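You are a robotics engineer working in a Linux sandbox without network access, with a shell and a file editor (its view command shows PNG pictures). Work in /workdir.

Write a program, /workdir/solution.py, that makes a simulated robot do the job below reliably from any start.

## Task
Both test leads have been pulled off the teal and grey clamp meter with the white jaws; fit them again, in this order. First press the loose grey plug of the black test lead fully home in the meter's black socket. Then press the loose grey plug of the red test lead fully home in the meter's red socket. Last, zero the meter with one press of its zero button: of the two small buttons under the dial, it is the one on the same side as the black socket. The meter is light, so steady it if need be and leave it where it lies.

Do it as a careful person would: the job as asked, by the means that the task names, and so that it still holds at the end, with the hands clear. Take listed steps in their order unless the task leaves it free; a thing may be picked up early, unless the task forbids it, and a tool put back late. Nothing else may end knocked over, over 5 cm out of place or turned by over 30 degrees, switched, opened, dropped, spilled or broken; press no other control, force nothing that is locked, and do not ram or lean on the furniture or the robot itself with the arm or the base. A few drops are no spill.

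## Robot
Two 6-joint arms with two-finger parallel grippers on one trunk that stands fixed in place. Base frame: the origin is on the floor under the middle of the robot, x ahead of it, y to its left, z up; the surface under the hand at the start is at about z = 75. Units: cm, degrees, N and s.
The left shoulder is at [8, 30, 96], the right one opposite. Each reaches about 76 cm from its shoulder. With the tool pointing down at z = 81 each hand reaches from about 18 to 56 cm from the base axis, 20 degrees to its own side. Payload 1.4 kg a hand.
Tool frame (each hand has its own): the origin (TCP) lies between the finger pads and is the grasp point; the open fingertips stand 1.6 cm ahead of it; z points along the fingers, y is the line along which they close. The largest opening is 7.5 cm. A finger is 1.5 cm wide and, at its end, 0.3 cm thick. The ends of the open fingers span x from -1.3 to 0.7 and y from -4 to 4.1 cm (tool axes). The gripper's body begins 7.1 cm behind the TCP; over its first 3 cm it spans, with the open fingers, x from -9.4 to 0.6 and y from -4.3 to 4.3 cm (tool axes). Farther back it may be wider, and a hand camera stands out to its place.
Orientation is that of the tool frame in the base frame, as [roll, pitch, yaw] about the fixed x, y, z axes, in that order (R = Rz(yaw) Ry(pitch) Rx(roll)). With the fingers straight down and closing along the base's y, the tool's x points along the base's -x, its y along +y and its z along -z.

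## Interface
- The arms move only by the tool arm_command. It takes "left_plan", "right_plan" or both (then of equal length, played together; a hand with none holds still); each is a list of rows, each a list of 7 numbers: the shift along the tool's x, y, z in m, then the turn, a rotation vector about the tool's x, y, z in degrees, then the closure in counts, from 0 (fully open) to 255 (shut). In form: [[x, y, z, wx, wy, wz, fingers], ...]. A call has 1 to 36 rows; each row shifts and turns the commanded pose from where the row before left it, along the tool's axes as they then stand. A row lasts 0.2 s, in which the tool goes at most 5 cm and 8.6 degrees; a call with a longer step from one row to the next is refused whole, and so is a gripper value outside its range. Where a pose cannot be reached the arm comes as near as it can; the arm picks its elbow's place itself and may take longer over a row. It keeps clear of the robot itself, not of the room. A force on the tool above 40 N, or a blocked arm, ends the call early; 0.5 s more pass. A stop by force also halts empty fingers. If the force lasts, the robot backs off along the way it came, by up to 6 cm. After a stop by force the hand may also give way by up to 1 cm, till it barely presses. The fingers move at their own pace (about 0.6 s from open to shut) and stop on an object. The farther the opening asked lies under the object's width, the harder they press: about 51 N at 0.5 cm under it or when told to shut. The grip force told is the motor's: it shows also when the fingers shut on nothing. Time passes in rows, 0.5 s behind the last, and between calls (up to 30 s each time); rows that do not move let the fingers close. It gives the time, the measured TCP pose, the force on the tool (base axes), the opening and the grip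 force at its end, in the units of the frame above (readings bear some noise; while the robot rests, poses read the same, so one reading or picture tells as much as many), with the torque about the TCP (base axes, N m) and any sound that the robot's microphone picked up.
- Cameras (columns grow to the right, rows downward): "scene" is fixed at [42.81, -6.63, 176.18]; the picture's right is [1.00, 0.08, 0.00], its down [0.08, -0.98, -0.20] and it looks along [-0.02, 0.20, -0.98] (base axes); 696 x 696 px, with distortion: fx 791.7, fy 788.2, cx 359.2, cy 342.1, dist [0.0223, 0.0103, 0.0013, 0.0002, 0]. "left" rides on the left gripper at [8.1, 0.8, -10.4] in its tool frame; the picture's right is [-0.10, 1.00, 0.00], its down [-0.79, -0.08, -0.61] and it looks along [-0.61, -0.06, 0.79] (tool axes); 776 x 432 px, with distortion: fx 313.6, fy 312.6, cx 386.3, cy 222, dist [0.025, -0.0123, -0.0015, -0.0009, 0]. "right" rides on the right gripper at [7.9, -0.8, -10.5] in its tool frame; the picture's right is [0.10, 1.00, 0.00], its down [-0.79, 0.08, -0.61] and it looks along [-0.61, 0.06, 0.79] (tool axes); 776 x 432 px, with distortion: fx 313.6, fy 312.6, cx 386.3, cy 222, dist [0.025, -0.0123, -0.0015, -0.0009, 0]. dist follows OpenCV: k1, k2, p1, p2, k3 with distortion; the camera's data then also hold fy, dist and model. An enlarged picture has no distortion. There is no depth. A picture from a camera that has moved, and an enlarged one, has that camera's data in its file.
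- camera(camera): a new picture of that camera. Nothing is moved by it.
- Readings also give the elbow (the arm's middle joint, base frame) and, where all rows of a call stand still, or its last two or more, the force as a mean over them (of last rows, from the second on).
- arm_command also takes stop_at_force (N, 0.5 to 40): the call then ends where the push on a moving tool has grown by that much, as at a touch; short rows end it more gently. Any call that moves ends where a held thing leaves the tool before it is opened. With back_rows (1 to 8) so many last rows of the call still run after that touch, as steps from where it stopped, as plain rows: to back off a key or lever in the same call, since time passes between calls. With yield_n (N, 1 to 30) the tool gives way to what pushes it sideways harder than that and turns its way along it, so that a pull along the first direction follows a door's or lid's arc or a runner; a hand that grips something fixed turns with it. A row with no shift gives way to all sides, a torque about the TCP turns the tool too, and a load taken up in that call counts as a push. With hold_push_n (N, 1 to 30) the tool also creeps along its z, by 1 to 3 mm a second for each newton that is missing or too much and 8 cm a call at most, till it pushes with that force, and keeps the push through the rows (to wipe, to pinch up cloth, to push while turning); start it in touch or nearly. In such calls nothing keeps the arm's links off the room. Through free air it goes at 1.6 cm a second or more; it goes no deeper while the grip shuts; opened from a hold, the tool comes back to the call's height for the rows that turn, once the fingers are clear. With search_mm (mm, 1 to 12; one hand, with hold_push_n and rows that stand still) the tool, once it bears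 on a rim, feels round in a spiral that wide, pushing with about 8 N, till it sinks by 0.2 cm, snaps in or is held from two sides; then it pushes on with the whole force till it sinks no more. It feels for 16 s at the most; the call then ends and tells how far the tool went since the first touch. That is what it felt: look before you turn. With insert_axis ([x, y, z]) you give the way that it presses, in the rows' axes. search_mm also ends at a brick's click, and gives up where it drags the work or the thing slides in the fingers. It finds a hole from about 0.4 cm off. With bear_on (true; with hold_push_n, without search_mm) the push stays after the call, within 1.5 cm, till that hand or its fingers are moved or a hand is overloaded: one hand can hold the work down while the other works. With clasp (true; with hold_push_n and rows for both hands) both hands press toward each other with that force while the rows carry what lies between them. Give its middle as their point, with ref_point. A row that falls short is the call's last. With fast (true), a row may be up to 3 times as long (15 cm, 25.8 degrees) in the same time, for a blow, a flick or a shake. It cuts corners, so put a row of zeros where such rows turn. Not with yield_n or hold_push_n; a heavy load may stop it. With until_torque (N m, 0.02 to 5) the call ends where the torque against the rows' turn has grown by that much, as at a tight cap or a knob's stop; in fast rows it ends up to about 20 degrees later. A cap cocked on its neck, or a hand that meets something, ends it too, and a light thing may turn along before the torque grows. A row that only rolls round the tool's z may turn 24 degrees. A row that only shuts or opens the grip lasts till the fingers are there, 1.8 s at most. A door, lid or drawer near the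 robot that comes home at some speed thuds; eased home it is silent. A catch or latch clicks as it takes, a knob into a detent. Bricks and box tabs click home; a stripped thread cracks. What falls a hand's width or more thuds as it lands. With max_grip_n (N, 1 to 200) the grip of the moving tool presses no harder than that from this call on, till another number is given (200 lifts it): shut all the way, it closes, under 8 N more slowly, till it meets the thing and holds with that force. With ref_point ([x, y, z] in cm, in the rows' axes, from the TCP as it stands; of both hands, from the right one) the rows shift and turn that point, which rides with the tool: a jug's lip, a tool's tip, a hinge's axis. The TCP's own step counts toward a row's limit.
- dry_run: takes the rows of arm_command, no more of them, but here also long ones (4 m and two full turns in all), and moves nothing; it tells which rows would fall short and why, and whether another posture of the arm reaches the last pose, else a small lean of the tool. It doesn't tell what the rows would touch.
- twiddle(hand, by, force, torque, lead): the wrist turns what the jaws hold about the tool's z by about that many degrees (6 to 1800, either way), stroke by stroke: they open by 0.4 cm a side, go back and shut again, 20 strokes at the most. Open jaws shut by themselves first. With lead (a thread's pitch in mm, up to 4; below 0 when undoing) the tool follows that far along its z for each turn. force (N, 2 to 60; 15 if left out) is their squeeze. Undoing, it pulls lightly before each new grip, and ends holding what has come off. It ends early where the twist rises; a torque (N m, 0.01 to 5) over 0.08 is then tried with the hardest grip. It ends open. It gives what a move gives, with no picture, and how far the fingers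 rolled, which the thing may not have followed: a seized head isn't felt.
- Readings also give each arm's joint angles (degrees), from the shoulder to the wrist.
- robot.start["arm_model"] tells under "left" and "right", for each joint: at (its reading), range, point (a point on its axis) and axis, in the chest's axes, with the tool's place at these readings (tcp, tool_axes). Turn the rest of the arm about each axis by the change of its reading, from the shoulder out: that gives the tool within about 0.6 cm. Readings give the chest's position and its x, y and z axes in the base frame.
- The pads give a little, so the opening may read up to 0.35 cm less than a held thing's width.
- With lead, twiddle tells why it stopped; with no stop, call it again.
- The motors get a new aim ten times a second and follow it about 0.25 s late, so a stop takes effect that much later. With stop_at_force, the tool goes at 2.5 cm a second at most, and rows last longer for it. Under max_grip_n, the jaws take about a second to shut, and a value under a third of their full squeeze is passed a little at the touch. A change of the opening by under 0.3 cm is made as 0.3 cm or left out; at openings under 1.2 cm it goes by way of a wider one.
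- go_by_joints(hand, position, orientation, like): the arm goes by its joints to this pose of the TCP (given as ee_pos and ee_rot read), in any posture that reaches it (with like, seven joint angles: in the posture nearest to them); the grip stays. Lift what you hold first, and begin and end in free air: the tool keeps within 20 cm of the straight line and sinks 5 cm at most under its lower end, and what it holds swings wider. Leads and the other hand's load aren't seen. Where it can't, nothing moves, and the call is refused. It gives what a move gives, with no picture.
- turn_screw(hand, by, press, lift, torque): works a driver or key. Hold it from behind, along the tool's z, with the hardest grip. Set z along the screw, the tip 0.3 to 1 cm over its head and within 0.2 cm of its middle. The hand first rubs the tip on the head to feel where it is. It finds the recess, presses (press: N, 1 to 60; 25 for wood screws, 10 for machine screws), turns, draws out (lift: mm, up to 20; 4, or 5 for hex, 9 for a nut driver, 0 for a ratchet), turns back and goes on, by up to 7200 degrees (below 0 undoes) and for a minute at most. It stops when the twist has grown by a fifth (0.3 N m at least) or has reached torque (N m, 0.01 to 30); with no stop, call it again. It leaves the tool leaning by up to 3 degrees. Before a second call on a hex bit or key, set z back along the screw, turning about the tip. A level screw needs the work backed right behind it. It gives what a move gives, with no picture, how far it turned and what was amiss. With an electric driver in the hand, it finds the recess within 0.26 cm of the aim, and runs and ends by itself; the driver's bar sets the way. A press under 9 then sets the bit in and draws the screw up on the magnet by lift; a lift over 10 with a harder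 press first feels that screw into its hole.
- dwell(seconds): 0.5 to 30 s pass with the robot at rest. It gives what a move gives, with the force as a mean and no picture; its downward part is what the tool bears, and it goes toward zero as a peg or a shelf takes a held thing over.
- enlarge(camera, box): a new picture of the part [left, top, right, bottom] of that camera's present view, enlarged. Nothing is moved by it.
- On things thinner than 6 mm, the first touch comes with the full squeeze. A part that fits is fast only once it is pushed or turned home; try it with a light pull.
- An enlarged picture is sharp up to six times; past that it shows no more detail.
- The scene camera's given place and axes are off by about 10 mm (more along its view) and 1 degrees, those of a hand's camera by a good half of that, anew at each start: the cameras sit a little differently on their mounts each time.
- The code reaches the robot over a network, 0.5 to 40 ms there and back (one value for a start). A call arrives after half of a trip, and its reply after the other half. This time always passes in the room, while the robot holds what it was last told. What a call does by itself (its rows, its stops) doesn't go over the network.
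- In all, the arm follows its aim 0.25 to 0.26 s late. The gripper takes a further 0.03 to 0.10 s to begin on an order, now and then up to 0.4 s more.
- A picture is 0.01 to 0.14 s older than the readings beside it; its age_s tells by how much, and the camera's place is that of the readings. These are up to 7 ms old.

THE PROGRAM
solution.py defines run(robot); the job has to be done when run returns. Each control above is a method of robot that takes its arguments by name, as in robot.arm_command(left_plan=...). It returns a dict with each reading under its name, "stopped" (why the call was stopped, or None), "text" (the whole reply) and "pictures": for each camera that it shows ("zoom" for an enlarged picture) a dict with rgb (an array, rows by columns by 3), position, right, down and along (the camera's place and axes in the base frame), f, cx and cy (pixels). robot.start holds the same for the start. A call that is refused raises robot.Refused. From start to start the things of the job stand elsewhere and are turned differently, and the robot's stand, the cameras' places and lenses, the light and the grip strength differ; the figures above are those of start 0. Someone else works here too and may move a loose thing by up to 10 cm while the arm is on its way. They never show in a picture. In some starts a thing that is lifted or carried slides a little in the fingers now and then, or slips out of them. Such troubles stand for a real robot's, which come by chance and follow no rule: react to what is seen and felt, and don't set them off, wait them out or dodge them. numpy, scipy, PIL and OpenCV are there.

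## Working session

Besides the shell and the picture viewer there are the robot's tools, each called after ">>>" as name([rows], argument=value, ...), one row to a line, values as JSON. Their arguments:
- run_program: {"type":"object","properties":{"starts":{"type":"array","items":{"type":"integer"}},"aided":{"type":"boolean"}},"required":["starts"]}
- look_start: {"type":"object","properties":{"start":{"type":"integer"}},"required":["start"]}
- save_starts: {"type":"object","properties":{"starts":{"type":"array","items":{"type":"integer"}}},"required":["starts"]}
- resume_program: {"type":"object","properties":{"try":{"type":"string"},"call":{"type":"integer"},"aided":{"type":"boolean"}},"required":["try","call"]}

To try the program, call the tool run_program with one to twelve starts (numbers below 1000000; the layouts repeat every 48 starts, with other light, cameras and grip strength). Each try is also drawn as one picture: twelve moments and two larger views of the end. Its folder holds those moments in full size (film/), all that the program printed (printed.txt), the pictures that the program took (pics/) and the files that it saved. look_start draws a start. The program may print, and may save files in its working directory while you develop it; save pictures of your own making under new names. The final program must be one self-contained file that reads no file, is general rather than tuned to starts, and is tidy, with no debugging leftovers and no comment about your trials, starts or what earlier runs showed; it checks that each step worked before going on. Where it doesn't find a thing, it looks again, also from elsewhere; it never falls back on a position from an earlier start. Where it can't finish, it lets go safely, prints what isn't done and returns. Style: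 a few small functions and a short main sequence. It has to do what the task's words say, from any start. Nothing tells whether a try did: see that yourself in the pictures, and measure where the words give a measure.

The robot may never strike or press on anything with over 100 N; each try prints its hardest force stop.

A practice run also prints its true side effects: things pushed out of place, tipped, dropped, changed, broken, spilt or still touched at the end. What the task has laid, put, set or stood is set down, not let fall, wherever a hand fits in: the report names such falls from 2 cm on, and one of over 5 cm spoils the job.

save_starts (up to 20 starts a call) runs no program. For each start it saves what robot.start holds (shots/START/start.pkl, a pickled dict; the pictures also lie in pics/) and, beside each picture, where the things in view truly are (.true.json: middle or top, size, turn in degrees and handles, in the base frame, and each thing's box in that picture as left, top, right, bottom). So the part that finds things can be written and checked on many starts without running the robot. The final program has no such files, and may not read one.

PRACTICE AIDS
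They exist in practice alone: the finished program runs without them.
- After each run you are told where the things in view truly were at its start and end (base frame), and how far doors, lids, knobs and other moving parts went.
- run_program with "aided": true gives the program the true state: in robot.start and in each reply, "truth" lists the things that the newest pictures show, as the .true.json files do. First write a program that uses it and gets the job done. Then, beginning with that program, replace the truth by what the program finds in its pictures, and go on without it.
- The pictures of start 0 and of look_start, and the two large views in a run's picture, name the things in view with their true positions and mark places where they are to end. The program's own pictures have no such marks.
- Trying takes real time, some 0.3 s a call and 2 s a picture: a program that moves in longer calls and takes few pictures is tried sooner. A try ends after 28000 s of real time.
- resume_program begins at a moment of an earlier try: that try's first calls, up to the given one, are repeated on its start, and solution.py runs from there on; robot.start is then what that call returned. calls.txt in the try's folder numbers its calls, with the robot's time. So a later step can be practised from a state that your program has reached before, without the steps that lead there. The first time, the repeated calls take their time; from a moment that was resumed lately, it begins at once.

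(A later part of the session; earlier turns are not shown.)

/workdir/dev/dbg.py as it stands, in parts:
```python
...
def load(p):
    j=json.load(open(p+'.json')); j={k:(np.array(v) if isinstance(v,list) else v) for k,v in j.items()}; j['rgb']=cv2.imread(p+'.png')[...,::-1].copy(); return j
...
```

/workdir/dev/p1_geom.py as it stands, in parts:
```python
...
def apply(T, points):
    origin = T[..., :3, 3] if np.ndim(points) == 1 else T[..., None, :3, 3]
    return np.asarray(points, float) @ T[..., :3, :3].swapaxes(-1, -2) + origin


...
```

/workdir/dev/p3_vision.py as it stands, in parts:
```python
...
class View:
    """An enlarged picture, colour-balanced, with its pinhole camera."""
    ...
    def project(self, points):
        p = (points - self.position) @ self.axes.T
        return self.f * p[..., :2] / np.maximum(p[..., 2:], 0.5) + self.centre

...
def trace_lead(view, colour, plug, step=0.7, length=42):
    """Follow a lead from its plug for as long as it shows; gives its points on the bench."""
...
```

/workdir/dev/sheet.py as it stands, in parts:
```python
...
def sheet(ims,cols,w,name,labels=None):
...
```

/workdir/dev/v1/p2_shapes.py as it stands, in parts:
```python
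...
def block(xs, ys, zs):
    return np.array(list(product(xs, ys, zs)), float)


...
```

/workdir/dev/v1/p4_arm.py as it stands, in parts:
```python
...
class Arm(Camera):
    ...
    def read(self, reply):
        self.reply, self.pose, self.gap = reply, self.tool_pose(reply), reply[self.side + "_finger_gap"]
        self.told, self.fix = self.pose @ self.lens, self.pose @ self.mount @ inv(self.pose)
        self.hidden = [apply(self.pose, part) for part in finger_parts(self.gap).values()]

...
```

```bash
cd /workdir; cat dev/p4*.py dev/p5*.py
```

```text
# ---------------------------------------------------------------- the arms

SHOULDER = {"left": np.array([6.0, 30, 96]), "right": np.array([6.0, -30, 96])}
UPPER_ARM, FOREARM, WRIST, HAND = 26.39, 25.22, 7.39, np.array([4.4, 0, 16.72])
LIMITS = np.array([[-120, -80, 14, -84, -80, -113], [120, 100, 150, 84, 80, 113]])
PLAY = np.array([0.7, 1.6, 1.2, 1.6, 1.4, 1.2])
STIFFNESS = np.array([1.4, 1.35, 1.35, 0.135, 0.135, 0.1])
DOWN = np.diag([-1.0, 1, -1])


def tool(origin, heading, tilt=0.0, roll=0.0):
    """A pose with the fingers down, leaning by tilt toward heading, that is, away from the hand's camera."""
    return frame(origin, turn(heading * Z) @ turn(-tilt * Y) @ turn(roll * X) @ DOWN)


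def joints_of(side, T):
    """Swing, shoulder, elbow, and the wrist's pitch, yaw and roll for a tool pose; the elbow is 0 if out of reach."""
    R = T[:3, :3]
    wrist = T[:3, 3] - R @ HAND - SHOULDER[side]
    swing = bearing(wrist)
    local = turn(-swing * Z) @ R
    pitch, yaw = np.arctan2(local[0, 2], local[2, 2]) % (2 * np.pi), np.arcsin(np.clip(local[1, 2], -1, 1))
    out, up = np.hypot(*wrist[:2]) - 2 - WRIST * np.sin(pitch), wrist[2] - WRIST * np.cos(pitch)
    elbow = np.arccos(np.clip((out ** 2 + up ** 2 - UPPER_ARM ** 2 - FOREARM ** 2) / (2 * UPPER_ARM * FOREARM), -1, 1))
    shoulder = np.arctan2(out, up) - np.arctan2(FOREARM * np.sin(elbow), UPPER_ARM + FOREARM * np.cos(elbow))
    return np.append(swing, np.degrees([shoulder, elbow, pitch - shoulder - elbow - np.radians(13.78), yaw, np.arctan2(local[1, 0], local[1, 1])]))


def pose_at(side, joints):
    swing, shoulder, elbow, bend, yaw, roll = joints
    pitch = shoulder + elbow + bend + 13.78
    links = turn(shoulder * Y) @ Z * UPPER_ARM + turn((shoulder + elbow) * Y) @ Z * FOREARM + turn(pitch * Y) @ Z * WRIST
    R = turn(swing * Z) @ turn(pitch * Y) @ turn(-yaw * X) @ turn(roll * Z)
    return frame(SHOULDER[side] + turn(swing * Z) @ (links + 2 * X) + R @ HAND, R)


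def leeway(side, T):
    """Degrees to the nearest joint limit; the camera meets the forearm before the wrist's own limit."""
    q = joints_of(side, T)
    return min(*(q - LIMITS[0]) * [1, 1, 0.45, 1, 1, 1], *(LIMITS[1] - q), 72 + abs(q[5]) / 4 - q[3])


def between(A, B, share):
    step = turn_of(A[:3, :3].T @ B[:3, :3])
    return frame(A[:3, 3] + share * (B[:3, 3] - A[:3, 3]), A[:3, :3] @ turn(share * step))


def steps(A, B, length, rotation=6.0):
    count = max(np.linalg.norm(B[:3, 3] - A[:3, 3]) / length, degrees_between(A, B) / rotation, 1e-6)
    return [between(A, B, share) for share in np.linspace(0, 1, int(np.ceil(count)) + 1)[1:]]


def paced(path, length, rotation):
    """Poses along a path, evenly spaced by at most length and rotation, with a gentle start and end."""
    sizes = [max(np.linalg.norm(B[:3, 3] - A[:3, 3]) / length, degrees_between(A, B) / rotation, 1e-6) for A, B in zip(path, path[1:])]
    ends = np.cumsum([0] + sizes)
    paces = np.cumsum([0.4] + [1] * int(ends[-1]) + [0.5, 0.2])
    places = np.interp(paces * ends[-1] / paces[-1], ends, np.arange(len(ends))).clip(0, len(sizes) - 1e-9)
    return [between(path[int(place)], path[int(place) + 1], place % 1) for place in places]


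class Arm(Camera):
    """One arm with its camera. `aim` is the commanded pose, `pose` the one that is read."""

    def __init__(self, robot, side):
        super().__init__(robot, side)
        self.side, self.opening, self.heard = side, 7.5, []
        self.mount, self.mount_share = np.eye(4), 0.0
        self.aim = self.tool_pose(robot.start)
        self.lens = inv(self.aim) @ self.told
        self.read(robot.start)

    def tool_pose(self, reply):
        return frame(reply[self.side + "_ee_pos"], Rotation.from_euler("xyz", reply[self.side + "_ee_rot"], degrees=True).as_matrix())

    def read(self, reply):
        self.reply, self.pose, self.gap = reply, self.tool_pose(reply), reply[self.side + "_finger_gap"]
        self.told, self.fix = self.pose @ self.lens, self.pose @ self.mount @ inv(self.pose)
        self.hidden = [apply(self.pose, part) for part in finger_parts(self.gap).values()]

    def play(self, poses):
        """Run through poses, one row each; True unless the robot stopped early."""
        closure = int(np.clip(round(255 * (1 - self.opening / 7.5)), 0, 255))
        for first in range(0, len(poses), 36):
            rows = []
            for pose in poses[first:first + 36]:
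                step, self.aim = inv(self.aim) @ pose, pose
                rows.append([*map(float, step[:3, 3] / 100), *map(float, turn_of(step[:3, :3])), closure])
            self.read(self.robot.arm_command(**{self.side + "_plan": rows}))
            self.heard.append(str(self.reply.get("heard", "")))
            if self.reply["stopped"]:
                self.aim = self.pose
                return False
        return True

    def slide(self, goal, length=1.5):
        return self.play(steps(self.aim, goal, length))

    def travel(self, goal, length=4.0):
        """Through free air by the joints, never lower than on the straight way."""
        start, end = joints_of(self.side, self.aim), joints_of(self.side, goal)
        poses = [self.aim]
        for share in np.linspace(0, 1, int(abs(end - start).max() / 2) + 2)[1:-1]:
            poses.append(pose_at(self.side, start + share * (end - start)))
            poses[-1][2, 3] = max(poses[-1][2, 3], self.aim[2, 3] + share * (goal[2, 3] - self.aim[2, 3]))
        return self.play(paced(poses + [goal], length, 2 * length))

    def park(self):
        outward = np.sign(SHOULDER[self.side][1])
        rest = tool((25, 45 * outward, 94), 35 * outward, 15)
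        if np.linalg.norm(self.aim[:3, 3] - rest[:3, 3]) > 3:
            self.travel(rest)

    def senses(self, goal):
        """The way each joint turns when the tool sinks from goal."""
        return np.where(joints_of(self.side, shifted(goal, -0.5 * Z)) - joints_of(self.side, goal) > -0.03, 1, -1)

    def settle(self, goal, senses):
        """Come to rest at the commanded goal with every joint's friction taken up in the given sense."""
        before = pose_at(self.side, joints_of(self.side, goal) - senses * PLAY)
        return self.play(steps(self.aim, before, 1.5) + [before] + [between(before, goal, s) for s in (0.4, 0.7, 0.9, 1, 1)])

    def grip(self, opening):
        self.opening = opening
        return self.play([self.aim] * 3)

    def press(self, tip, forces, sound=None):
        """Bear straight down on what the tip touches, harder step by step, until the sound is heard; then ease off."""
        joints = joints_of(self.side, self.pose)
        sinks = [apply(pose_at(self.side, joints), tip)[2] - apply(pose_at(self.side, joints + 0.1 * axis), tip)[2] for axis in np.eye(6)]
        give = np.array(sinks) / 100 / np.radians(0.1) / STIFFNESS
        self.heard = []
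        for force in forces:
            goal = pose_at(self.side, joints + force * give)
            if not self.play(steps(self.aim, goal, 0.6, 2) + [goal]) or sound and sound in " ".join(self.heard):
                break
        self.play(steps(self.aim, pose_at(self.side, joints), 1, 3))
        return bool(sound) and sound in " ".join(self.heard)

    def calibrate(self):
        """Find how the camera sits on its mount from the fingertips it shows."""
        if self.mount_share > 0.9:
            return
        self.fix, self.hidden = np.eye(4), []
        view = self.look(apply(self.pose, block((-1, 0.7), (-self.gap / 2, self.gap / 2), (-0.5, 1.45))), 1.8)
        starts = [self.pose @ frame(offset) for offset in (0 * X, 0.8 * X, -0.8 * X, 0.6 * Y, -0.6 * Y)]
        pose, share, _ = best_fit(view, finger_model(self.gap), starts, (1.0, 0.8, 0.5, 0.3, 0.2, 0.1, 0.05), slack=(1, 1, 1, 0.3, 0.3, 0.3), prior=self.pose)
        if share > max(self.mount_share, 0.5):
            self.mount, self.mount_share = inv(pose) @ self.pose, share
        self.read(self.reply)


# ---------------------------------------------------------------- choosing grasps

HOVER = 6.0
HOPELESS = 100.0
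TIP = np.array([0.69, 0, 1.45])
BENCH = [(np.eye(4), (-100, -200, 0), (200, 200, TABLE), 0)]


def meter_solids(meter):
    """Solids are boxes with rounded edges: pose, lowest corner, highest corner, radius."""
    return [(meter, (-1.8, -2.5, -3), (21, 2.5, -0.5), 0.5), (meter, (8.5, 0, -3), (15, 5, -0.5), 0), (meter, (5, -1.5, 0), (8, 1.5, 0.6), 0)]


def plug_solids(colour, plug):
    height, tail_height, _, length = PLUG_SIZES[colour]
    return [(plug, (0, 0, 0.3), (0, 0, height - 0.4), 0.55), (plug, (0, 0, tail_height), (length + 2, 0, tail_height), 0.45)]


def clearance(points, solids):
    gaps = [np.inf]
    for pose, low, high, radius in solids:
        local = apply(inv(pose), points)
        beyond = np.maximum(low - local, local - high)
        gaps.append((np.linalg.norm(np.maximum(beyond, 0), axis=1) + np.minimum(beyond.max(1), 0)).min() - radius)
    return min(gaps)


def finger_points(gap):
    parts = finger_parts(gap)
    ends = [np.linspace(part[:4], part[4:], 5).reshape(-1, 2, 2, 3) for part in parts.values()]
    return np.vstack([np.linspace(end[:, 0], end[:, 1], 4).reshape(-1, 3) for end in ends])


BULK = np.vstack([block(np.linspace(-9.4, 0.6, 5), np.linspace(-4.3, 4.3, 5), (-7.1, -10.1)), block((6.6, 8, 9.4), (-2.2, 0, 2.2), (-12, -9.2))])


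def shortfall(have, want):
    """A cost that grows from 0, at what is wanted, to hopeless where nothing is left."""
    return HOPELESS * (have <= 0) + 10 * max(0, 1 - have / want) ** 2


def awkwardness(side, pose, fingers, solids, room=0.5):
    """How near a tool pose, and the way down to it, bring the arm to its limits and the hand to other things."""
    free = min(leeway(side, pose), leeway(side, shifted(pose, HOVER * Z)) + 3)
    if free < -10:
        return 3 * HOPELESS
    return (shortfall(free, 14) + shortfall(clearance(apply(pose, fingers), solids), room)
            + shortfall(clearance(apply(pose, BULK), solids), 1.5))


def barrel_grasp(colour, flip, tilt):
    """The tool in the plug's frame, with its pads on both sides of the barrel."""
    lowest, middle = {"black": 0.9, "red": 0.38}[colour], np.array([0.25, 0, 1.45])
    pose = tool((0, 0, 0), 180 * flip, tilt)
    return shifted(pose, (lowest + 0.44 * np.sin(np.radians(tilt))) * Z - pose[:3, :3] @ middle)


def righting(colour, plug, degrees):
    """The roll by which the closing pads may set a leaning plug straighter, in the plug's frame."""
    pivot = 0.6 * PLUG_SIZES[colour][0] * Z
    return frame(pivot, turn(-np.sign(plug[2, 1]) * degrees * X)) @ frame(-pivot)


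def choose_seat(side, colour, held, meter, seated):
    """The cost and the pose, in the meter's frame, of the best way to turn a held plug over its socket."""
    _, tail_height, _, length = PLUG_SIZES[colour]
    tail = block(np.linspace(1, length + 3, 8), (0,), (tail_height,))
    others = [solid for name, seat in seated.items() for solid in plug_solids(name, meter @ seat)]
    needed_later = [(meter, place, place + 5 * Z, 0) for place in [ZERO] + [SOCKETS["red"]] * (colour == "black")]
    fingers, options = finger_points(1.7), []
    for yaw in range(0, 360, 6):
        seat = frame(SOCKETS[colour] + SEATED * Z, turn(yaw * Z))
        pose, trail = meter @ seat @ inv(held), apply(meter @ seat, tail)
        cost = awkwardness(side, pose, fingers, BENCH + meter_solids(meter), 0.3)
        if cost < HOPELESS:
            cost += shortfall(clearance(apply(pose, fingers), others), 0.8) + shortfall(clearance(trail, others) - 0.5, 1.0)
            cost += shortfall(clearance(trail, needed_later) + 0.1, 2.6) + 0.7 * seat[0, 0] + 0.7 * (meter @ seat)[0, 0] + 1.4
        options.append((cost, seat))
    return min(options, key=lambda option: option[0])


class Grasp(NamedTuple):
    cost: float
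    side: str
    opening: float
    righting: np.ndarray
    tool: np.ndarray


def grasps(colour, plug, meter, seated, solids):
    """The ways to take a plug by its barrel such that it can then be seated."""
    fingers = {roll: finger_points(2.6 + roll / 40) for roll in (0, 10, 20, 28)}
    for side, flip, tilt in product(SHOULDER, (0, 1), range(5, 46, 5)):
        grasp = barrel_grasp(colour, flip, tilt)
        cost, roll = min((awkwardness(side, plug @ righting(colour, plug, roll) @ grasp, points, solids, 0.35) + roll / 6, roll)
                         for roll, points in fingers.items())
        if cost < HOPELESS:
            cost += choose_seat(side, colour, inv(grasp), meter, seated)[0] + ((tilt - 15) / 20) ** 2
        if cost < HOPELESS:
            yield Grasp(cost, side, 2.6 + roll / 40, righting(colour, plug, roll), grasp)


def choose_press(meter, seated, sides=tuple(SHOULDER)):
    """Cost, side and tool pose, in the meter's frame, of the best way to put the shut fingertips on the zero button."""
    solids = BENCH + meter_solids(meter)[1:] + [solid for name, seat in seated.items() for solid in plug_solids(name, meter @ seat)]
    fingers, options = finger_points(0), []
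    for side, heading, tilt in product(sides, range(0, 360, 10), range(15, 51, 5)):
        pose = tool(ZERO, heading, tilt) @ frame(-TIP)
        options.append((awkwardness(side, meter @ pose, fingers, solids, 1.3) + ((tilt - 20) / 20) ** 2, side, pose))
    return min(options, key=lambda option: option[0])
```

```bash
cd /workdir; cat dev/p6*.py dev/hook.py; cat dev/show.py dev/dbg.py; cat dev/t17.py dev/t12.py
```

```text
# ---------------------------------------------------------------- the job

class Trouble(Exception):
    """A step did not work this time."""


def need(value, trouble):
    if value is None or value is False:
        raise Trouble(trouble)
    return value


class Bench:
    """The cameras, the arms and what is known of the meter."""

    def __init__(self, robot):
        self.scene = Camera(robot, "scene")
        self.arms = {side: Arm(robot, side) for side in SHOULDER}
        self.meter, self.seated = None, {}

    def use(self, side):
        for arm in self.arms.values():
            if arm.side != side:
                arm.park()
        return self.arms.get(side)

    def find(self, thing, busy=None):
        """Search with the scene camera, then with the camera of each free hand."""
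        self.use(busy)
        pose = self.scene.hunt(thing, 12)
        if pose is not None:
            eye, lowest = self.scene.told[:3, 3], 0 if thing is THE_METER else pose[2, 3] - apply(pose, thing.corners)[:, 2].min()
            return frame(eye + (pose[:3, 3] - eye) * (thing.height + lowest - eye[2]) / (pose[2, 3] - eye[2]), pose[:3, :3])
        for arm in self.arms.values():
            if pose is None and arm.side != busy:
                outward = np.sign(SHOULDER[arm.side][1])
                arm.travel(tool((30, 24 * outward, 98), -45 * outward, 5))
                pose = arm.hunt(thing, 8)
                arm.park()
        return need(pose, f"the {thing.name} is not to be seen")

    def seated_parts(self, meter):
        return [apply(meter @ seat, part) for colour, seat in self.seated.items() for part in PLUGS[colour].values()]

    def solids(self):
        return BENCH + meter_solids(self.meter) + [solid for colour, seat in self.seated.items() for solid in plug_solids(colour, self.meter @ seat)]


def home_in(arm, wanted, tolerance, first):
    """Correct the aim until the tool is where its camera wants it; wanted() looks and gives that pose."""
    senses = arm.senses(first)
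    arm.settle(arm.aim @ inv(arm.pose) @ first, senses)
    for attempt in range(8):
        goal = wanted()
        tip = apply(goal, TIP) - apply(arm.pose, TIP)
        if np.hypot(*tip[:2]) < tolerance * (1 + attempt / 6) and abs(tip[2]) < 0.3 and degrees_between(goal, arm.pose) < 2.5:
            return tip
        arm.settle(arm.aim @ inv(arm.pose) @ goal, senses)
    raise Trouble("the hand does not come to its place")


def approach(bench, colour):
    """Bring a hand over the plug, choosing the grasp anew from what its camera shows."""
    plug, arm = bench.find(THE_PLUG[colour]), None
    for _ in range(4):
        def effort(grasp):
            return grasp.cost + (3 if arm is None or grasp.side != arm.side else degrees_between(plug @ grasp.righting @ grasp.tool, arm.pose) / 50)

        grasp = need(min(grasps(colour, plug, bench.meter, bench.seated, bench.solids()), key=effort, default=None), "no hand can take the plug")
        over = plug @ grasp.righting @ frame(HOVER * Z) @ grasp.tool
        if arm is bench.arms[grasp.side] and degrees_between(over, arm.pose) < 25:
            break
        arm = bench.use(grasp.side)
        arm.opening = grasp.opening
        arm.travel(over)
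        arm.calibrate()
        plug = need(arm.recognise(THE_PLUG[colour], plug, 4.5), "the plug is not where it was")
    return arm, plug, grasp


def in_hand(arm, colour, held, least=0.5):
    """Where the plug sits in the fingers, from a picture."""
    need(arm.gap > 0.7, "the plug is not in the fingers")
    view = arm.look(apply(arm.pose @ held, THE_PLUG[colour].corners), 1.0)
    guesses = [arm.pose @ held @ frame(offset) for offset in (0 * X, 0.4 * X, -0.4 * X, 0.4 * Z, -0.4 * Z)]
    pose, share, _ = best_fit(view, THE_PLUG[colour].model, guesses, (0.4, 0.3, 0.2, 0.1, 0.05, 0.03), slack=(0.5, 0.1, 0.5, 2, 10, 3), prior=guesses[0])
    return inv(arm.pose) @ pose if share > least else held


def pick(bench, colour):
    arm, plug, grasp = approach(bench, colour)
    above = grasp.righting @ frame(2.3 * Z) @ grasp.tool

    def wanted():
        nonlocal plug
        plug = need(arm.follow(THE_PLUG[colour], plug), "the plug is not where it was")
        return plug @ above

    arm.opening = grasp.opening
    rest = home_in(arm, wanted, 0.15, plug @ above)
    up = (plug @ grasp.righting)[:3, 2]
    arm.slide(shifted(arm.aim, rest - 2.3 * up), 0.6)
    arm.grip(0)
    need(0.75 < arm.gap < 1.25, "the fingers did not shut on the plug alone")
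    arm.slide(shifted(arm.aim, (HOVER + 1) * Z))
    return arm, in_hand(arm, colour, inv(grasp.tool))


def carry(bench, arm, colour, held):
    """Bring the held plug over its socket; gives how it is to be seated and how it is held."""
    seat = None
    for _ in range(5):
        cost, better = choose_seat(arm.side, colour, held, bench.meter, bench.seated)
        need(bool(cost < HOPELESS), "the socket is out of reach with this grasp")
        if seat is not None and degrees_between(seat, better) < 20:
            return better, held
        seat = better
        arm.travel(bench.meter @ seat @ frame(4 * Z) @ inv(held), 3.0)
        held = in_hand(arm, colour, held)
        covers = bench.seated_parts(bench.meter) + [apply(arm.pose @ held, part) for part in PLUGS[colour].values()]
        meter = arm.recognise(THE_METER, bench.meter, 4.5, covers)
        if meter is None:
            meter, seat = bench.find(THE_METER, arm.side), None
        bench.meter = meter
    return need(seat, "the meter is not where it was"), held


def insert(bench, arm, colour, seat, held):
    """Line the plug up with its socket and push until it snaps home."""
    def offset():
        need(arm.gap > 0.7, "the plug is not in the fingers")
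        covers = bench.seated_parts(bench.meter) + [apply(arm.pose @ held, part) for part in PLUGS[colour].values()]
        bench.meter = need(arm.follow(THE_METER, bench.meter, covers), "the meter is not where it was")
        return (inv(bench.meter @ seat) @ arm.pose @ held)[:3, 3]

    def over(height):
        return bench.meter @ seat @ frame(height * Z) @ inv(held)

    def wanted(height):
        offset()
        return over(height)

    for _ in range(3):
        home_in(arm, lambda: wanted(1.6), 0.4, over(1.6))
        held = in_hand(arm, colour, held, 0.7)
        rest = home_in(arm, lambda: wanted(0.5), 0.07, over(0.5))
        arm.slide(shifted(arm.aim, rest - 1.0 * Z), 0.2)
        if np.hypot(*offset()[:2]) < 0.25 and arm.press(held[:3, 3], (8, 14, 18, 22, 26, 30), "snap"):
            return
        arm.slide(shifted(arm.aim, 1.6 * Z), 0.5)
    raise Trouble("the plug does not snap home")


def withdraw(arm, height=HOVER):
    arm.slide(shifted(arm.aim, height * Z), 1.0)


def fit_plug(bench, colour):
    arm, held = pick(bench, colour)
    seat, held = carry(bench, arm, colour, held)
    insert(bench, arm, colour, seat, held)
    arm.grip(1.7)
    withdraw(arm, 4)
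    bench.seated[colour] = seat
    bench.meter = need(arm.follow(THE_METER, bench.meter, bench.seated_parts(bench.meter)), "the meter is not where it was")
    arm.follow(THE_PLUG[colour], bench.meter @ seat)
    withdraw(arm, 4)


def zero_meter(bench):
    _, side, pose = choose_press(bench.meter, bench.seated)
    arm = bench.use(side)
    arm.opening = 3.0 if arm.mount_share < 0.9 else 0
    arm.travel(bench.meter @ frame(HOVER * Z) @ pose)
    arm.calibrate()
    arm.opening = 0
    bench.meter = need(arm.recognise(THE_METER, bench.meter, 4.5, bench.seated_parts(bench.meter)), "the meter is not where it was")
    _, _, pose = choose_press(bench.meter, bench.seated, [side])
    arm.travel(bench.meter @ frame(4 * Z) @ pose)

    def wanted(height):
        bench.meter = need(arm.follow(THE_METER, bench.meter, bench.seated_parts(bench.meter)), "the meter is not where it was")
        return bench.meter @ frame(height * Z) @ pose

    home_in(arm, lambda: wanted(2), 0.5, wanted(2))
    rest = home_in(arm, lambda: wanted(0.8), 0.1, bench.meter @ frame(0.8 * Z) @ pose)
    arm.slide(shifted(arm.aim, rest - 1.2 * Z), 0.2)
    wanted(0)
    arm.press(TIP, (3, 5, 7, 9))
    withdraw(arm)


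def run(robot):
    bench = Bench(robot)
    bench.meter = bench.find(THE_METER)
    for colour in PLUGS:
        fit_plug(bench, colour)
    zero_meter(bench)
    bench.use(None)


# ================= development hook
import pickle as _pickle, time as _time, traceback as _tb
np.set_printoptions(precision=2, suppress=True, linewidth=200)
_LOG=[]; _TXT=[]; _S={'t':0,'n':0,'view':None}
def _say(*a): _TXT.append(f"{_S['n']:3d} {_S['t']:5.1f} "+' '.join(str(x) for x in a))
def _pp(T): return f"{T[:3,3]} z{T[:3,2]} h{bearing(T[:3,0]):.0f}"
class _Robot:
    def __init__(s,r): s.r=r; s.start=r.start; s.Refused=r.Refused
    def __getattr__(s,name):
        def call(**k):
            rep=getattr(s.r,name)(**k); _S['n']+=1; _S['t']=rep.get('time_s',_S['t']); _S['reply']=rep
            if rep.get('stopped'): _say('STOPPED',rep['stopped'])
            if rep.get('heard'): _say('HEARD',rep['heard'])
            return rep
        return call
def _wrap(owner,name,after):
    f=owner[name] if isinstance(owner,dict) else getattr(owner,name)
    def g(*a,**k):
        try: r=f(*a,**k)
        except Trouble as e: _say('TROUBLE in',name,e); raise
        after(r,*a,**k); return r
    if isinstance(owner,dict): owner[name]=g
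    else: setattr(owner,name,g)
def _look(v,cam,*a):
    p=dict(_S['reply']['pictures']['zoom']); p['rgb']=cv2.imencode('.jpg',p['rgb'],[1,93])[1]
    v.log=dict(tag='view',n=_S['n'],cam=cam.name,pic=p,cast=cam.cast,fix=cam.fix,hidden=v.hidden,pose=getattr(cam,'pose',None),gap=getattr(cam,'gap',None),fits=[]); _LOG.append(v.log)
def _kind(model):
    return 'meter' if model is meter_model else next((c for c in PLUGS if THE_PLUG[c].model is model),'finger')
def _best(r,view,model,guesses,*a,**k):
    view.log['hidden']=view.hidden; view.log['fits'].append((_kind(model),r[0],float(r[1]),float(r[2]),guesses[0]))
    _say(' fit',view.log['cam'],_kind(model),_pp(r[0]),f'{r[1]:.2f} {r[2]:.0f} moved',r[0][:3,3]-guesses[0][:3,3])
def _search(r,view,thing,place,turns,radius,d): _say(' search',thing.name,place,radius,f'{r[0][0]:.2f}',r[0][1][:3,3])
def _play(r,arm,poses):
    _say('  move',arm.side[0],len(poses),arm.pose[:3,3],'lag',arm.aim[:3,3]-arm.pose[:3,3],'F',np.array(arm.reply[arm.side+'_force']),'gap',arm.gap,f'lee{leeway(arm.side,arm.aim):.0f}')
    _LOG.append(dict(tag='move',n=_S['n'],side=arm.side,aim=arm.aim,pose=arm.pose))
_G=globals()
_wrap(Camera,'look',_look); _wrap(_G,'best_fit',_best); _wrap(_G,'search',_search); _wrap(Arm,'play',_play)
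_wrap(Arm,'calibrate',lambda r,arm:_say('mount',arm.side,arm.mount[:3,3],arm.mount_share))
_wrap(Arm,'press',lambda r,*a:_say('PRESS',r))
_wrap(_G,'approach',lambda r,*a:_say('APPROACH',r[0].side,_pp(r[1]),f'cost {r[2].cost:.1f} flip {int(r[2].tool[0,0]>0)} tilt {angle(r[2].tool[:3,2],-Z):.0f} right {degrees_between(r[2].righting,np.eye(4)):.0f}'))
_wrap(_G,'in_hand',lambda r,arm,c,held,*a:_say('HELD change',(inv(held)@r)[:3,3],turn_of((inv(held)@r)[:3,:3])))
_wrap(_G,'carry',lambda r,*a:_say('CARRY yaw',round(bearing(r[0][:3,0]))))
_home_in=home_in
def home_in(arm,wanted,*a,**k):
    def w():
        g=wanted(); _say(' ERR',apply(g,TIP)-apply(arm.pose,TIP),f'{degrees_between(g,arm.pose):.1f}'); return g
    return _home_in(arm,w,*a,**k)
for _n in ('pick','insert','fit_plug','zero_meter'): _wrap(_G,_n,lambda r,*a,_n=_n:_say('DONE',_n))
_run=run
def run(robot):
    try: _run(_Robot(robot))
    except Exception: _say(_tb.format_exc()); print(_tb.format_exc()[-300:])
    finally:
        _pickle.dump(_LOG,open('log.pkl','wb')); open('log.txt','w').write('\n'.join(_TXT)+'\n')
exec(open('/workdir/dev/dbg.py').read())
def getview(l):
    p=dict(l['pic']); p['rgb']=cv2.imdecode(p['rgb'],1)
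    v=View(p,l['cast'],l['fix']); v.hidden=list(l['hidden']); v.raw=p['rgb']
    return v
def logof(run): return pickle.load(open(glob.glob(f'/workdir/runs/{run}/log.pkl')[0],'rb'))
def views(run): return {l['n']:l for l in logof(run) if l['tag']=='view'}
def picture(l,marks=True):
    v=getview(l); im=np.ascontiguousarray(v.raw[...,::-1])
    if marks:
        for kind,pose,*_ in l['fits']:
            draw(v,pose,meter_model if kind=='meter' else finger_model(l['gap']) if kind=='finger' else plug_model(kind),im)
        for h in v.hidden: cv2.polylines(im,[np.round(h).astype(np.int32)],True,(255,200,0),1)
    return im
if __name__=='__main__' and len(sys.argv)>1:
    raw='-r' in sys.argv; args=[a for a in sys.argv[1:] if a!='-r']; ims=[]; labs=[]
    for a in args:
        if not a.isdigit(): run=a; V=views(a); continue
        n=min(V,key=lambda k:abs(k-int(a))); ims.append(picture(V[n],not raw)); labs.append(f'{run} {n}')
    c=2 if len(ims)<=4 else 3
    sheet(ims,c,776 if c==2 else 600,'a',labs)
import pickle,json,time,sys,glob
for n in ('p1_geom','p2_shapes','p3_vision','p4_arm','p5_plan','sheet'): exec(open(f'/workdir/dev/{n}.py').read())
np.set_printoptions(precision=2, suppress=True, linewidth=170)
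def load(p):
    j=json.load(open(p+'.json')); j={k:(np.array(v) if isinstance(v,list) else v) for k,v in j.items()}; j['rgb']=cv2.imread(p+'.png')[...,::-1].copy(); return j
def undist(p):
    K=np.array([[p['f'],0,p['cx']],[0,p['fy'],p['cy']],[0,0,1]]); K2=K.copy(); K2[1,1]=p['f']
    q=dict(p); q['rgb']=cv2.undistort(p['rgb'],K,np.array(p['dist']),None,K2); return q
def pose_of(r,hand): return frame(r[hand+'_ee_pos'],Rotation.from_euler('xyz',r[hand+'_ee_rot'],degrees=True).as_matrix())
def draw(view,pose,model,im=None,reach=3):
    if im is None: im=np.ascontiguousarray(np.clip(view.rgb[...,::-1]*165,0,255).astype(np.uint8))
    f=match(view,pose,model,reach)
    if f is None: return im
    P,N,E,W=f; uv=view.project(apply(pose,P)); m=abs(((uv-E)*N).sum(1))
    for p,w,e in zip(uv,W,m): cv2.circle(im,(int(p[0]*16),int(p[1]*16)),18,(0,255,0) if w>.5 and e<1.3 else (0,0,255),-1,cv2.LINE_AA,4)
    return im
def attitudes(yaws,rolls,pitches): return [turn(y*Z)@turn(p*Y)@turn(r*X) for y in yaws for r in rolls for p in pitches]
def bundle(items,params,free,make,model_of,install,reaches=(5,4,3,2.5,2.5),dof=6,prior=None,sig=None):
    """items: [view,pose,key]; make(params,key)->parts; install(params) sets globals"""
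    from scipy.sparse import lil_matrix
    p0=dict(params)
    for reach in reaches:
        install(params); D=[]
        for v,pose,key in items:
            TRACE.clear(); f=match(v,pose,model_of(key),reach); D.append((f,list(TRACE)))
        def res(x,raw=False):
            p=dict(params); p.update(zip(free,x[:len(free)])); out=[]; cache={}
            for i,((v,pose,key),(f,tr)) in enumerate(zip(items,D)):
                if key not in cache: cache[key]=make(p,key)
                parts=cache[key]; s=np.zeros(6); s[:dof]=x[len(free)+dof*i:len(free)+dof*i+dof]
                P=np.vstack([parts[n][a]*(1-w)+parts[n][b]*w for n,a,b,w in tr])
                m=((v.project(apply(pose@frame(s[:3],turn(s[3:]*10)),P))-f[2])*f[1]).sum(1)
                out.append(m[f[3]>.5] if raw else np.sqrt(f[3]*np.log1p((m/max(reach/4,.5))**2))*np.sign(m))
            if not raw: out.append([(p[k]-p0[k])/(sig or {}).get(k,0.3) for k in free])
            return np.concatenate(out)
        x0=np.r_[[params[k] for k in free],np.zeros(dof*len(items))]
        r=least_squares(res,x0,method='lm',max_nfev=15*len(x0))
        x=r.x; e=res(x,True); params.update(zip(free,map(float,x[:len(free)])))
        for i,it in enumerate(items):
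            s=np.zeros(6); s[:dof]=x[len(free)+dof*i:len(free)+dof*i+dof]; it[1]=it[1]@frame(s[:3],turn(s[3:]*10))
    install(params)
    sd=np.sqrt(np.diag(np.linalg.pinv(r.jac.T@r.jac)))[:len(free)]
    print('median miss',np.median(abs(e)),{k:(round(params[k],3),round(float(s),3)) for k,s in zip(free,sd)})
    return params
# offline: scene poses (meter, plugs) at 1x for all layouts -> dev/scene.pkl
exec(open('/workdir/dev/t12.py').read().split("if __name__")[0])
out={}
for s in range(int(sys.argv[1]),48,2):
    p=undist(load(f'/workdir/shots/{s}/pics/000_scene')); k=2
    q=dict(p); q['rgb']=cv2.resize(p['rgb'],None,fx=k,fy=k,interpolation=cv2.INTER_CUBIC); q['f']=p['f']*k; q['cx']=(p['cx']+.5)*k-.5; q['cy']=(p['cy']+.5)*k-.5
    v=View(q,colour_cast(p),np.eye(4)); M,P,T=truth(s); o={}
    c=search(v,THE_METER,M[:3,3],[M[:3,:3]@R for R in attitudes(range(-8,9,4),(0,),(0,))],4,5)
    o['meter']=best_fit(v,meter_model,[c[0][1]],slack=(3,3,.1,1,1,30))[0]; sh=o['meter'][:3,3]-M[:3,3]; sh[2]=0
    for col in P:
        c=search(v,THE_PLUG[col],P[col][:3,3]+sh,THE_PLUG[col].attitudes,2.2,8)
        o[col]=c[0][1]
    out[s]=(q,colour_cast(p),o)
pickle.dump(out,open(f'/workdir/dev/scene{sys.argv[1]}.pkl','wb'))
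exec(open('/workdir/dev/dbg.py').read())
def truth(s):
    o={x['name']:x for x in json.load(open(f'shots/{s}/pics/000_scene.true.json'))['things']}
    m=o['clamp meter']; M=frame(o['meter zero button']['centre'],turn((m['yaw']+90)*Z))@frame([-3.5,-1.1,-0.1])
    b,r=o['black meter plug'],o['red meter plug']
    B=frame(np.array(b['centre'])-turn(b['yaw']*Z)@[1.27,.52,1.45],turn((b['yaw']+24)*Z)); B[2,3]=75
    R=frame(np.array(r['centre'])-turn(r['yaw']*Z)@[1.6,-.85,.8],turn((r['yaw']-30)*Z)); R[2,3]=75
    return M,{'black':B,'red':R},{'black':b['tilt'],'red':r['tilt']}
if __name__=='__main__' and len(sys.argv)>1:
  for s in range(int(sys.argv[1]),48,2):
    M,P,T=truth(s); seated={}; line=f'{s:2d} M{bearing(M[:3,0]):5.0f}'; t0=time.time()
    for c in P:
        sol=BENCH+meter_solids(M)+(plug_solids('red',P['red']) if c=='black' else plug_solids('black',M@seated['black']))
        cost,side,roll,g=choose_grasp(('left','right'),c,P[c],M,seated,sol)
        c2,seat=choose_seat(side,c,inv(g),M,seated); 
        lw=leeway(side,M@seat@g); seated[c]=seat
        line+=f' | {c[0]} {cost:5.1f} ({c2:4.1f}) {side[0]} f{int(g[0,0]>0)} t{angle(g[:3,2],-Z):2.0f} yaw{bearing(seat[:3,0]):5.0f} lee{leeway(side,P[c]@g):3.0f},{lw:3.0f}'
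    cost,side,p=choose_press(('left','right'),M,seated)
    print(line,f'| z {cost:4.1f} {side[0]} t{angle(p[:3,2],-Z):2.0f} {time.time()-t0:.0f}s',flush=True)
```

```bash
cd /workdir; cat dev/sheet.py; cat > dev/t18.py <<'EOF'
exec(open('/workdir/dev/dbg.py').read())
S={**pickle.load(open('dev/scene0.pkl','rb')),**pickle.load(open('dev/scene1.pkl','rb'))}
ims=[];labs=[]
for s in map(int,sys.argv[1:]):
    q,cast,o=S[s]; v=View(q,cast,np.eye(4)); im=np.ascontiguousarray(q['rgb'][...,::-1]); allp=[]
    for c,col in (('black',(255,0,0)),('red',(0,200,0))):
        t=time.time(); P=trace_lead(v,c,o[c]); allp.append(P)
        for p in v.project(P): cv2.circle(im,(int(p[0]),int(p[1])),2,col,-1)
    uv=v.project(np.vstack(allp+[apply(o['meter'],block((-2,20),(0,),(0,)))])); lo=np.maximum(uv.min(0)-60,0).astype(int); hi=(uv.max(0)+60).astype(int); side=max(hi-lo)
    crop=np.zeros((side,side,3),np.uint8); c=im[lo[1]:lo[1]+side,lo[0]:lo[0]+side]; crop[:c.shape[0],:c.shape[1]]=c
    ims.append(crop); labs.append(str(s))
sheet(ims,4,480,'a',labs)
EOF
sed -i "s/^def attitudes.*$//" dev/dbg.py; python3 dev/t18.py 0 2 3 13 14 17 22 27 28 40 41 44
```

```text
import pickle,sys,cv2,numpy as np
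def sheet(ims,cols,w,name,labels=None):
    t=[]
    for i,im in enumerate(ims):
        h=int(w*0.56) if ims[0].shape[0]!=ims[0].shape[1] else w
        s=min(w/im.shape[1],h/im.shape[0]); x=cv2.resize(im,None,fx=s,fy=s,interpolation=cv2.INTER_AREA)
        c=np.zeros((h,w,3),np.uint8); c[:x.shape[0],:x.shape[1]]=x[:h,:w]
        if labels: cv2.putText(c,str(labels[i]),(4,16),0,0.55,(0,0,255),2)
        t.append(c)
    while len(t)%cols: t.append(np.zeros_like(t[0]))
    cv2.imwrite(f'/workdir/viz/{name}.png',np.vstack([np.hstack(t[i:i+cols]) for i in range(0,len(t),cols)]))
```

View /workdir/viz/a.png

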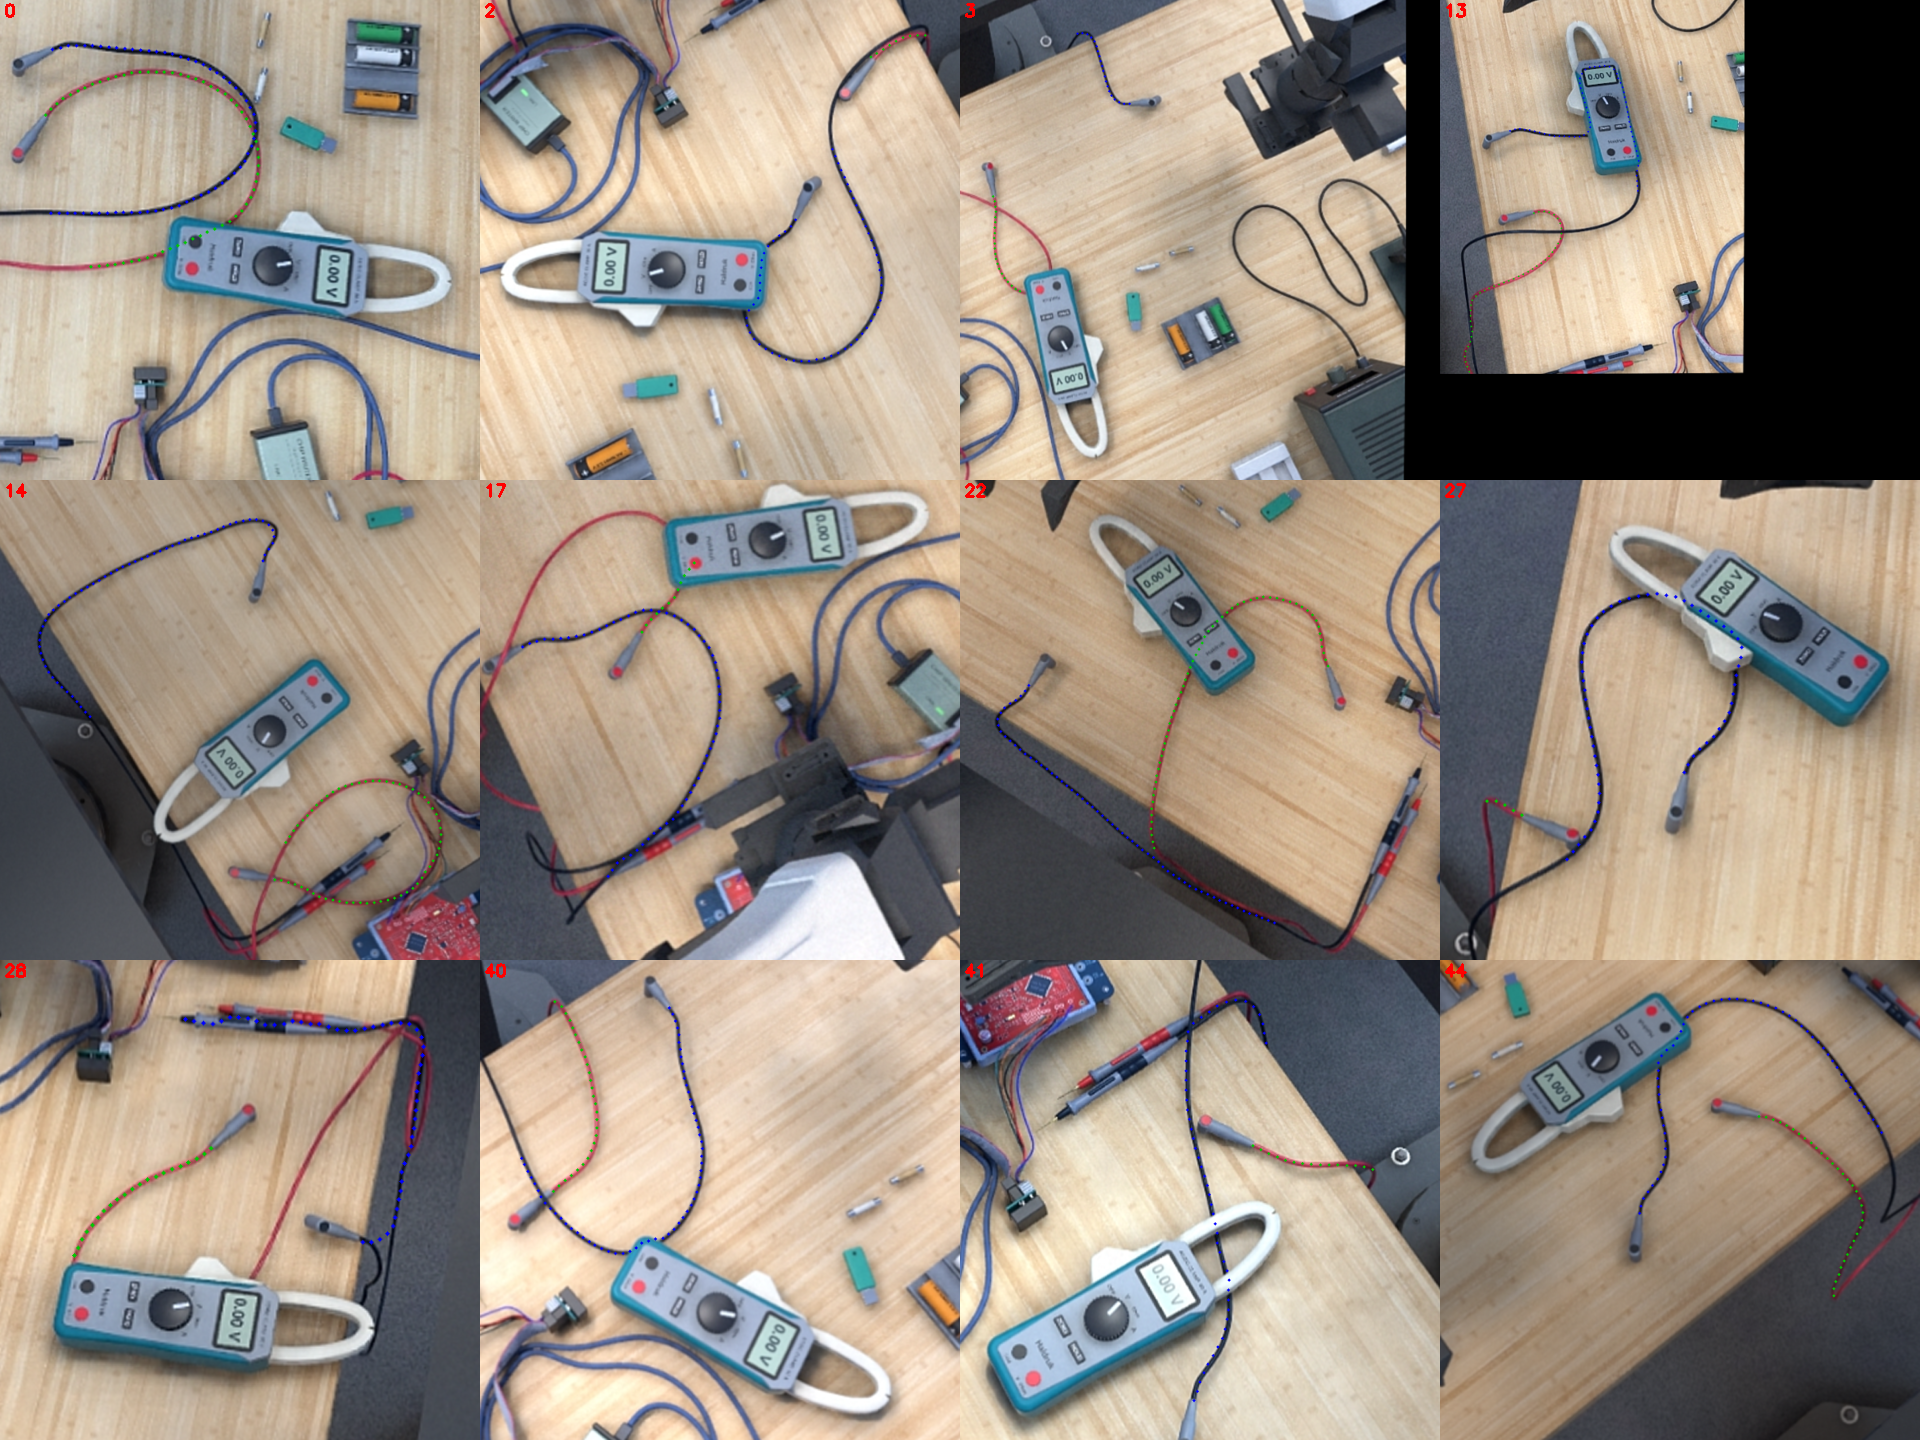

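```bash
cd /workdir; python3 dev/t18.py 15 25 38 16 1 7 42 31; grep -h -B1 HEARD runs/010_*/log.txt | cut -c1-150 | head -30; grep -h HELD runs/010_*/log.txt | cut -c1-100 | head -24; ls runs/010_start4/film
```

```text
 45  50.4   move r 6 [42.31 -6.75 80.59] lag [-3.54 -1.91 -3.87] F [ 0.1 -0.2 13.5] gap 0.97 lee31
 46  51.7 HEARD snap
--
119 149.7   move r 4 [42.33 -4.91 80.55] lag [-3.86 -2.5  -5.98] F [ 0.9 -0.5 18.1] gap 0.97 lee26
120 151.0 HEARD snap
--
121 153.6 DONE insert
122 154.9 HEARD pop
--
 51  61.5   move l 8 [51.04 -0.88 80.77] lag [-5.3   3.82 -6.51] F [ 0.9 -0.7 13. ] gap 0.99 lee18
 52  63.2 HEARD snap
--
 49  56.5   move l 6 [47.74  3.49 80.74] lag [-2.53  1.56 -4.84] F [-0.4  0.5 13.2] gap 0.97 lee14
 50  57.9 HEARD snap
--
109 138.6   move l 6 [47.67  1.12 80.21] lag [-2.87  2.19 -5.12] F [ 0.  -0.3 12.2] gap 0.95 lee14
110 140.1 HEARD snap
--
144 187.5  fit right meter [47.04  1.89 78.29] z[0.04 0.   1.  ] h-8 0.62 173 moved [ 0.02  0.02 -0.02]
145 190.6 HEARD click
 27  28.1 HELD change [-0.18  0.02  0.03] [ 0.32 -0.93 -1.09]
 29  33.2 HELD change [-0.02 -0.04  0.  ] [-0.43  0.46  0.52]
 32  37.2 HELD change [-0.01  0.03  0.03] [ 0.1  -0.44  0.07]
 29  31.7 HELD change [-0.07 -0.02 -0.11] [-0.24 -0.12 -1.1 ]
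 31  34.7 HELD change [ 0.02  0.05 -0.02] [0.09 0.07 0.23]
 37  40.2 HELD change [0.03 0.04 0.  ] [0.11 0.11 0.  ]
 70  81.2 HELD change [ 0.09  0.18 -0.54] [ 3.29 -0.37  0.44]
 72  87.3 HELD change [-0.12 -0.08 -0.06] [-0.56 -0.01 -0.78]
 80  96.3 HELD change [-0.05 -0.02  0.03] [-0.41  0.12  0.01]
109 135.8 HELD change [ 0.02 -0.02  0.02] [-1.42  0.38 -0.35]
 31  35.5 HELD change [-0.61  0.13 -0.04] [-0.49 13.46 -0.3 ]
 33  39.0 HELD change [ 0.03 -0.01 -0.04] [  0.45 -12.18   2.61]
 67  73.6 HELD change [-0.03 -0.04  0.04] [-0.67  0.47 -4.97]
101 113.8 HELD change [ 0.01  0.02 -0.02] [ 0.52 -0.47  1.06]
135 158.8 HELD change [ 0.07 -0.03 -0.01] [-0.45  0.1  -1.59]
169 204.4 HELD change [-0.07  0.03 -0.03] [ 0.43 -0.03 -0.34]
 27  29.9 HELD change [ 0.15 -0.04 -0.1 ] [-0.29  0.55 -0.16]
 29  34.2 HELD change [ 0.04 -0.   -0.07] [ 0.17 -0.27 -0.3 ]
 35  40.1 HELD change [ 0.01 -0.01  0.01] [ 0.03  0.15 -0.06]
 27  29.2 HELD change [-0.05  0.05 -0.15] [0.14 0.3  0.4 ]
 29  32.7 HELD change [ 0.71 -0.08  0.43] [-0.28 -3.97  0.22]
 37  41.0 HELD change [-0.57  0.07 -0.27] [ 0.7   3.19 -0.36]
 75  92.2 HELD change [-0.34 -0.04 -0.13] [-0.42  0.22  0.09]
 77  97.7 HELD change [-0.04  0.04 -0.02] [ 0.36 -0.12  0.5 ]
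00_0s.png
01_11s.png
02_29s.png
03_44s.png
04_57s.png
05_81s.png
06_98s.png
07_119s.png
08_133s.png
09_151s.png
10_184s.png
11_202s.png
```

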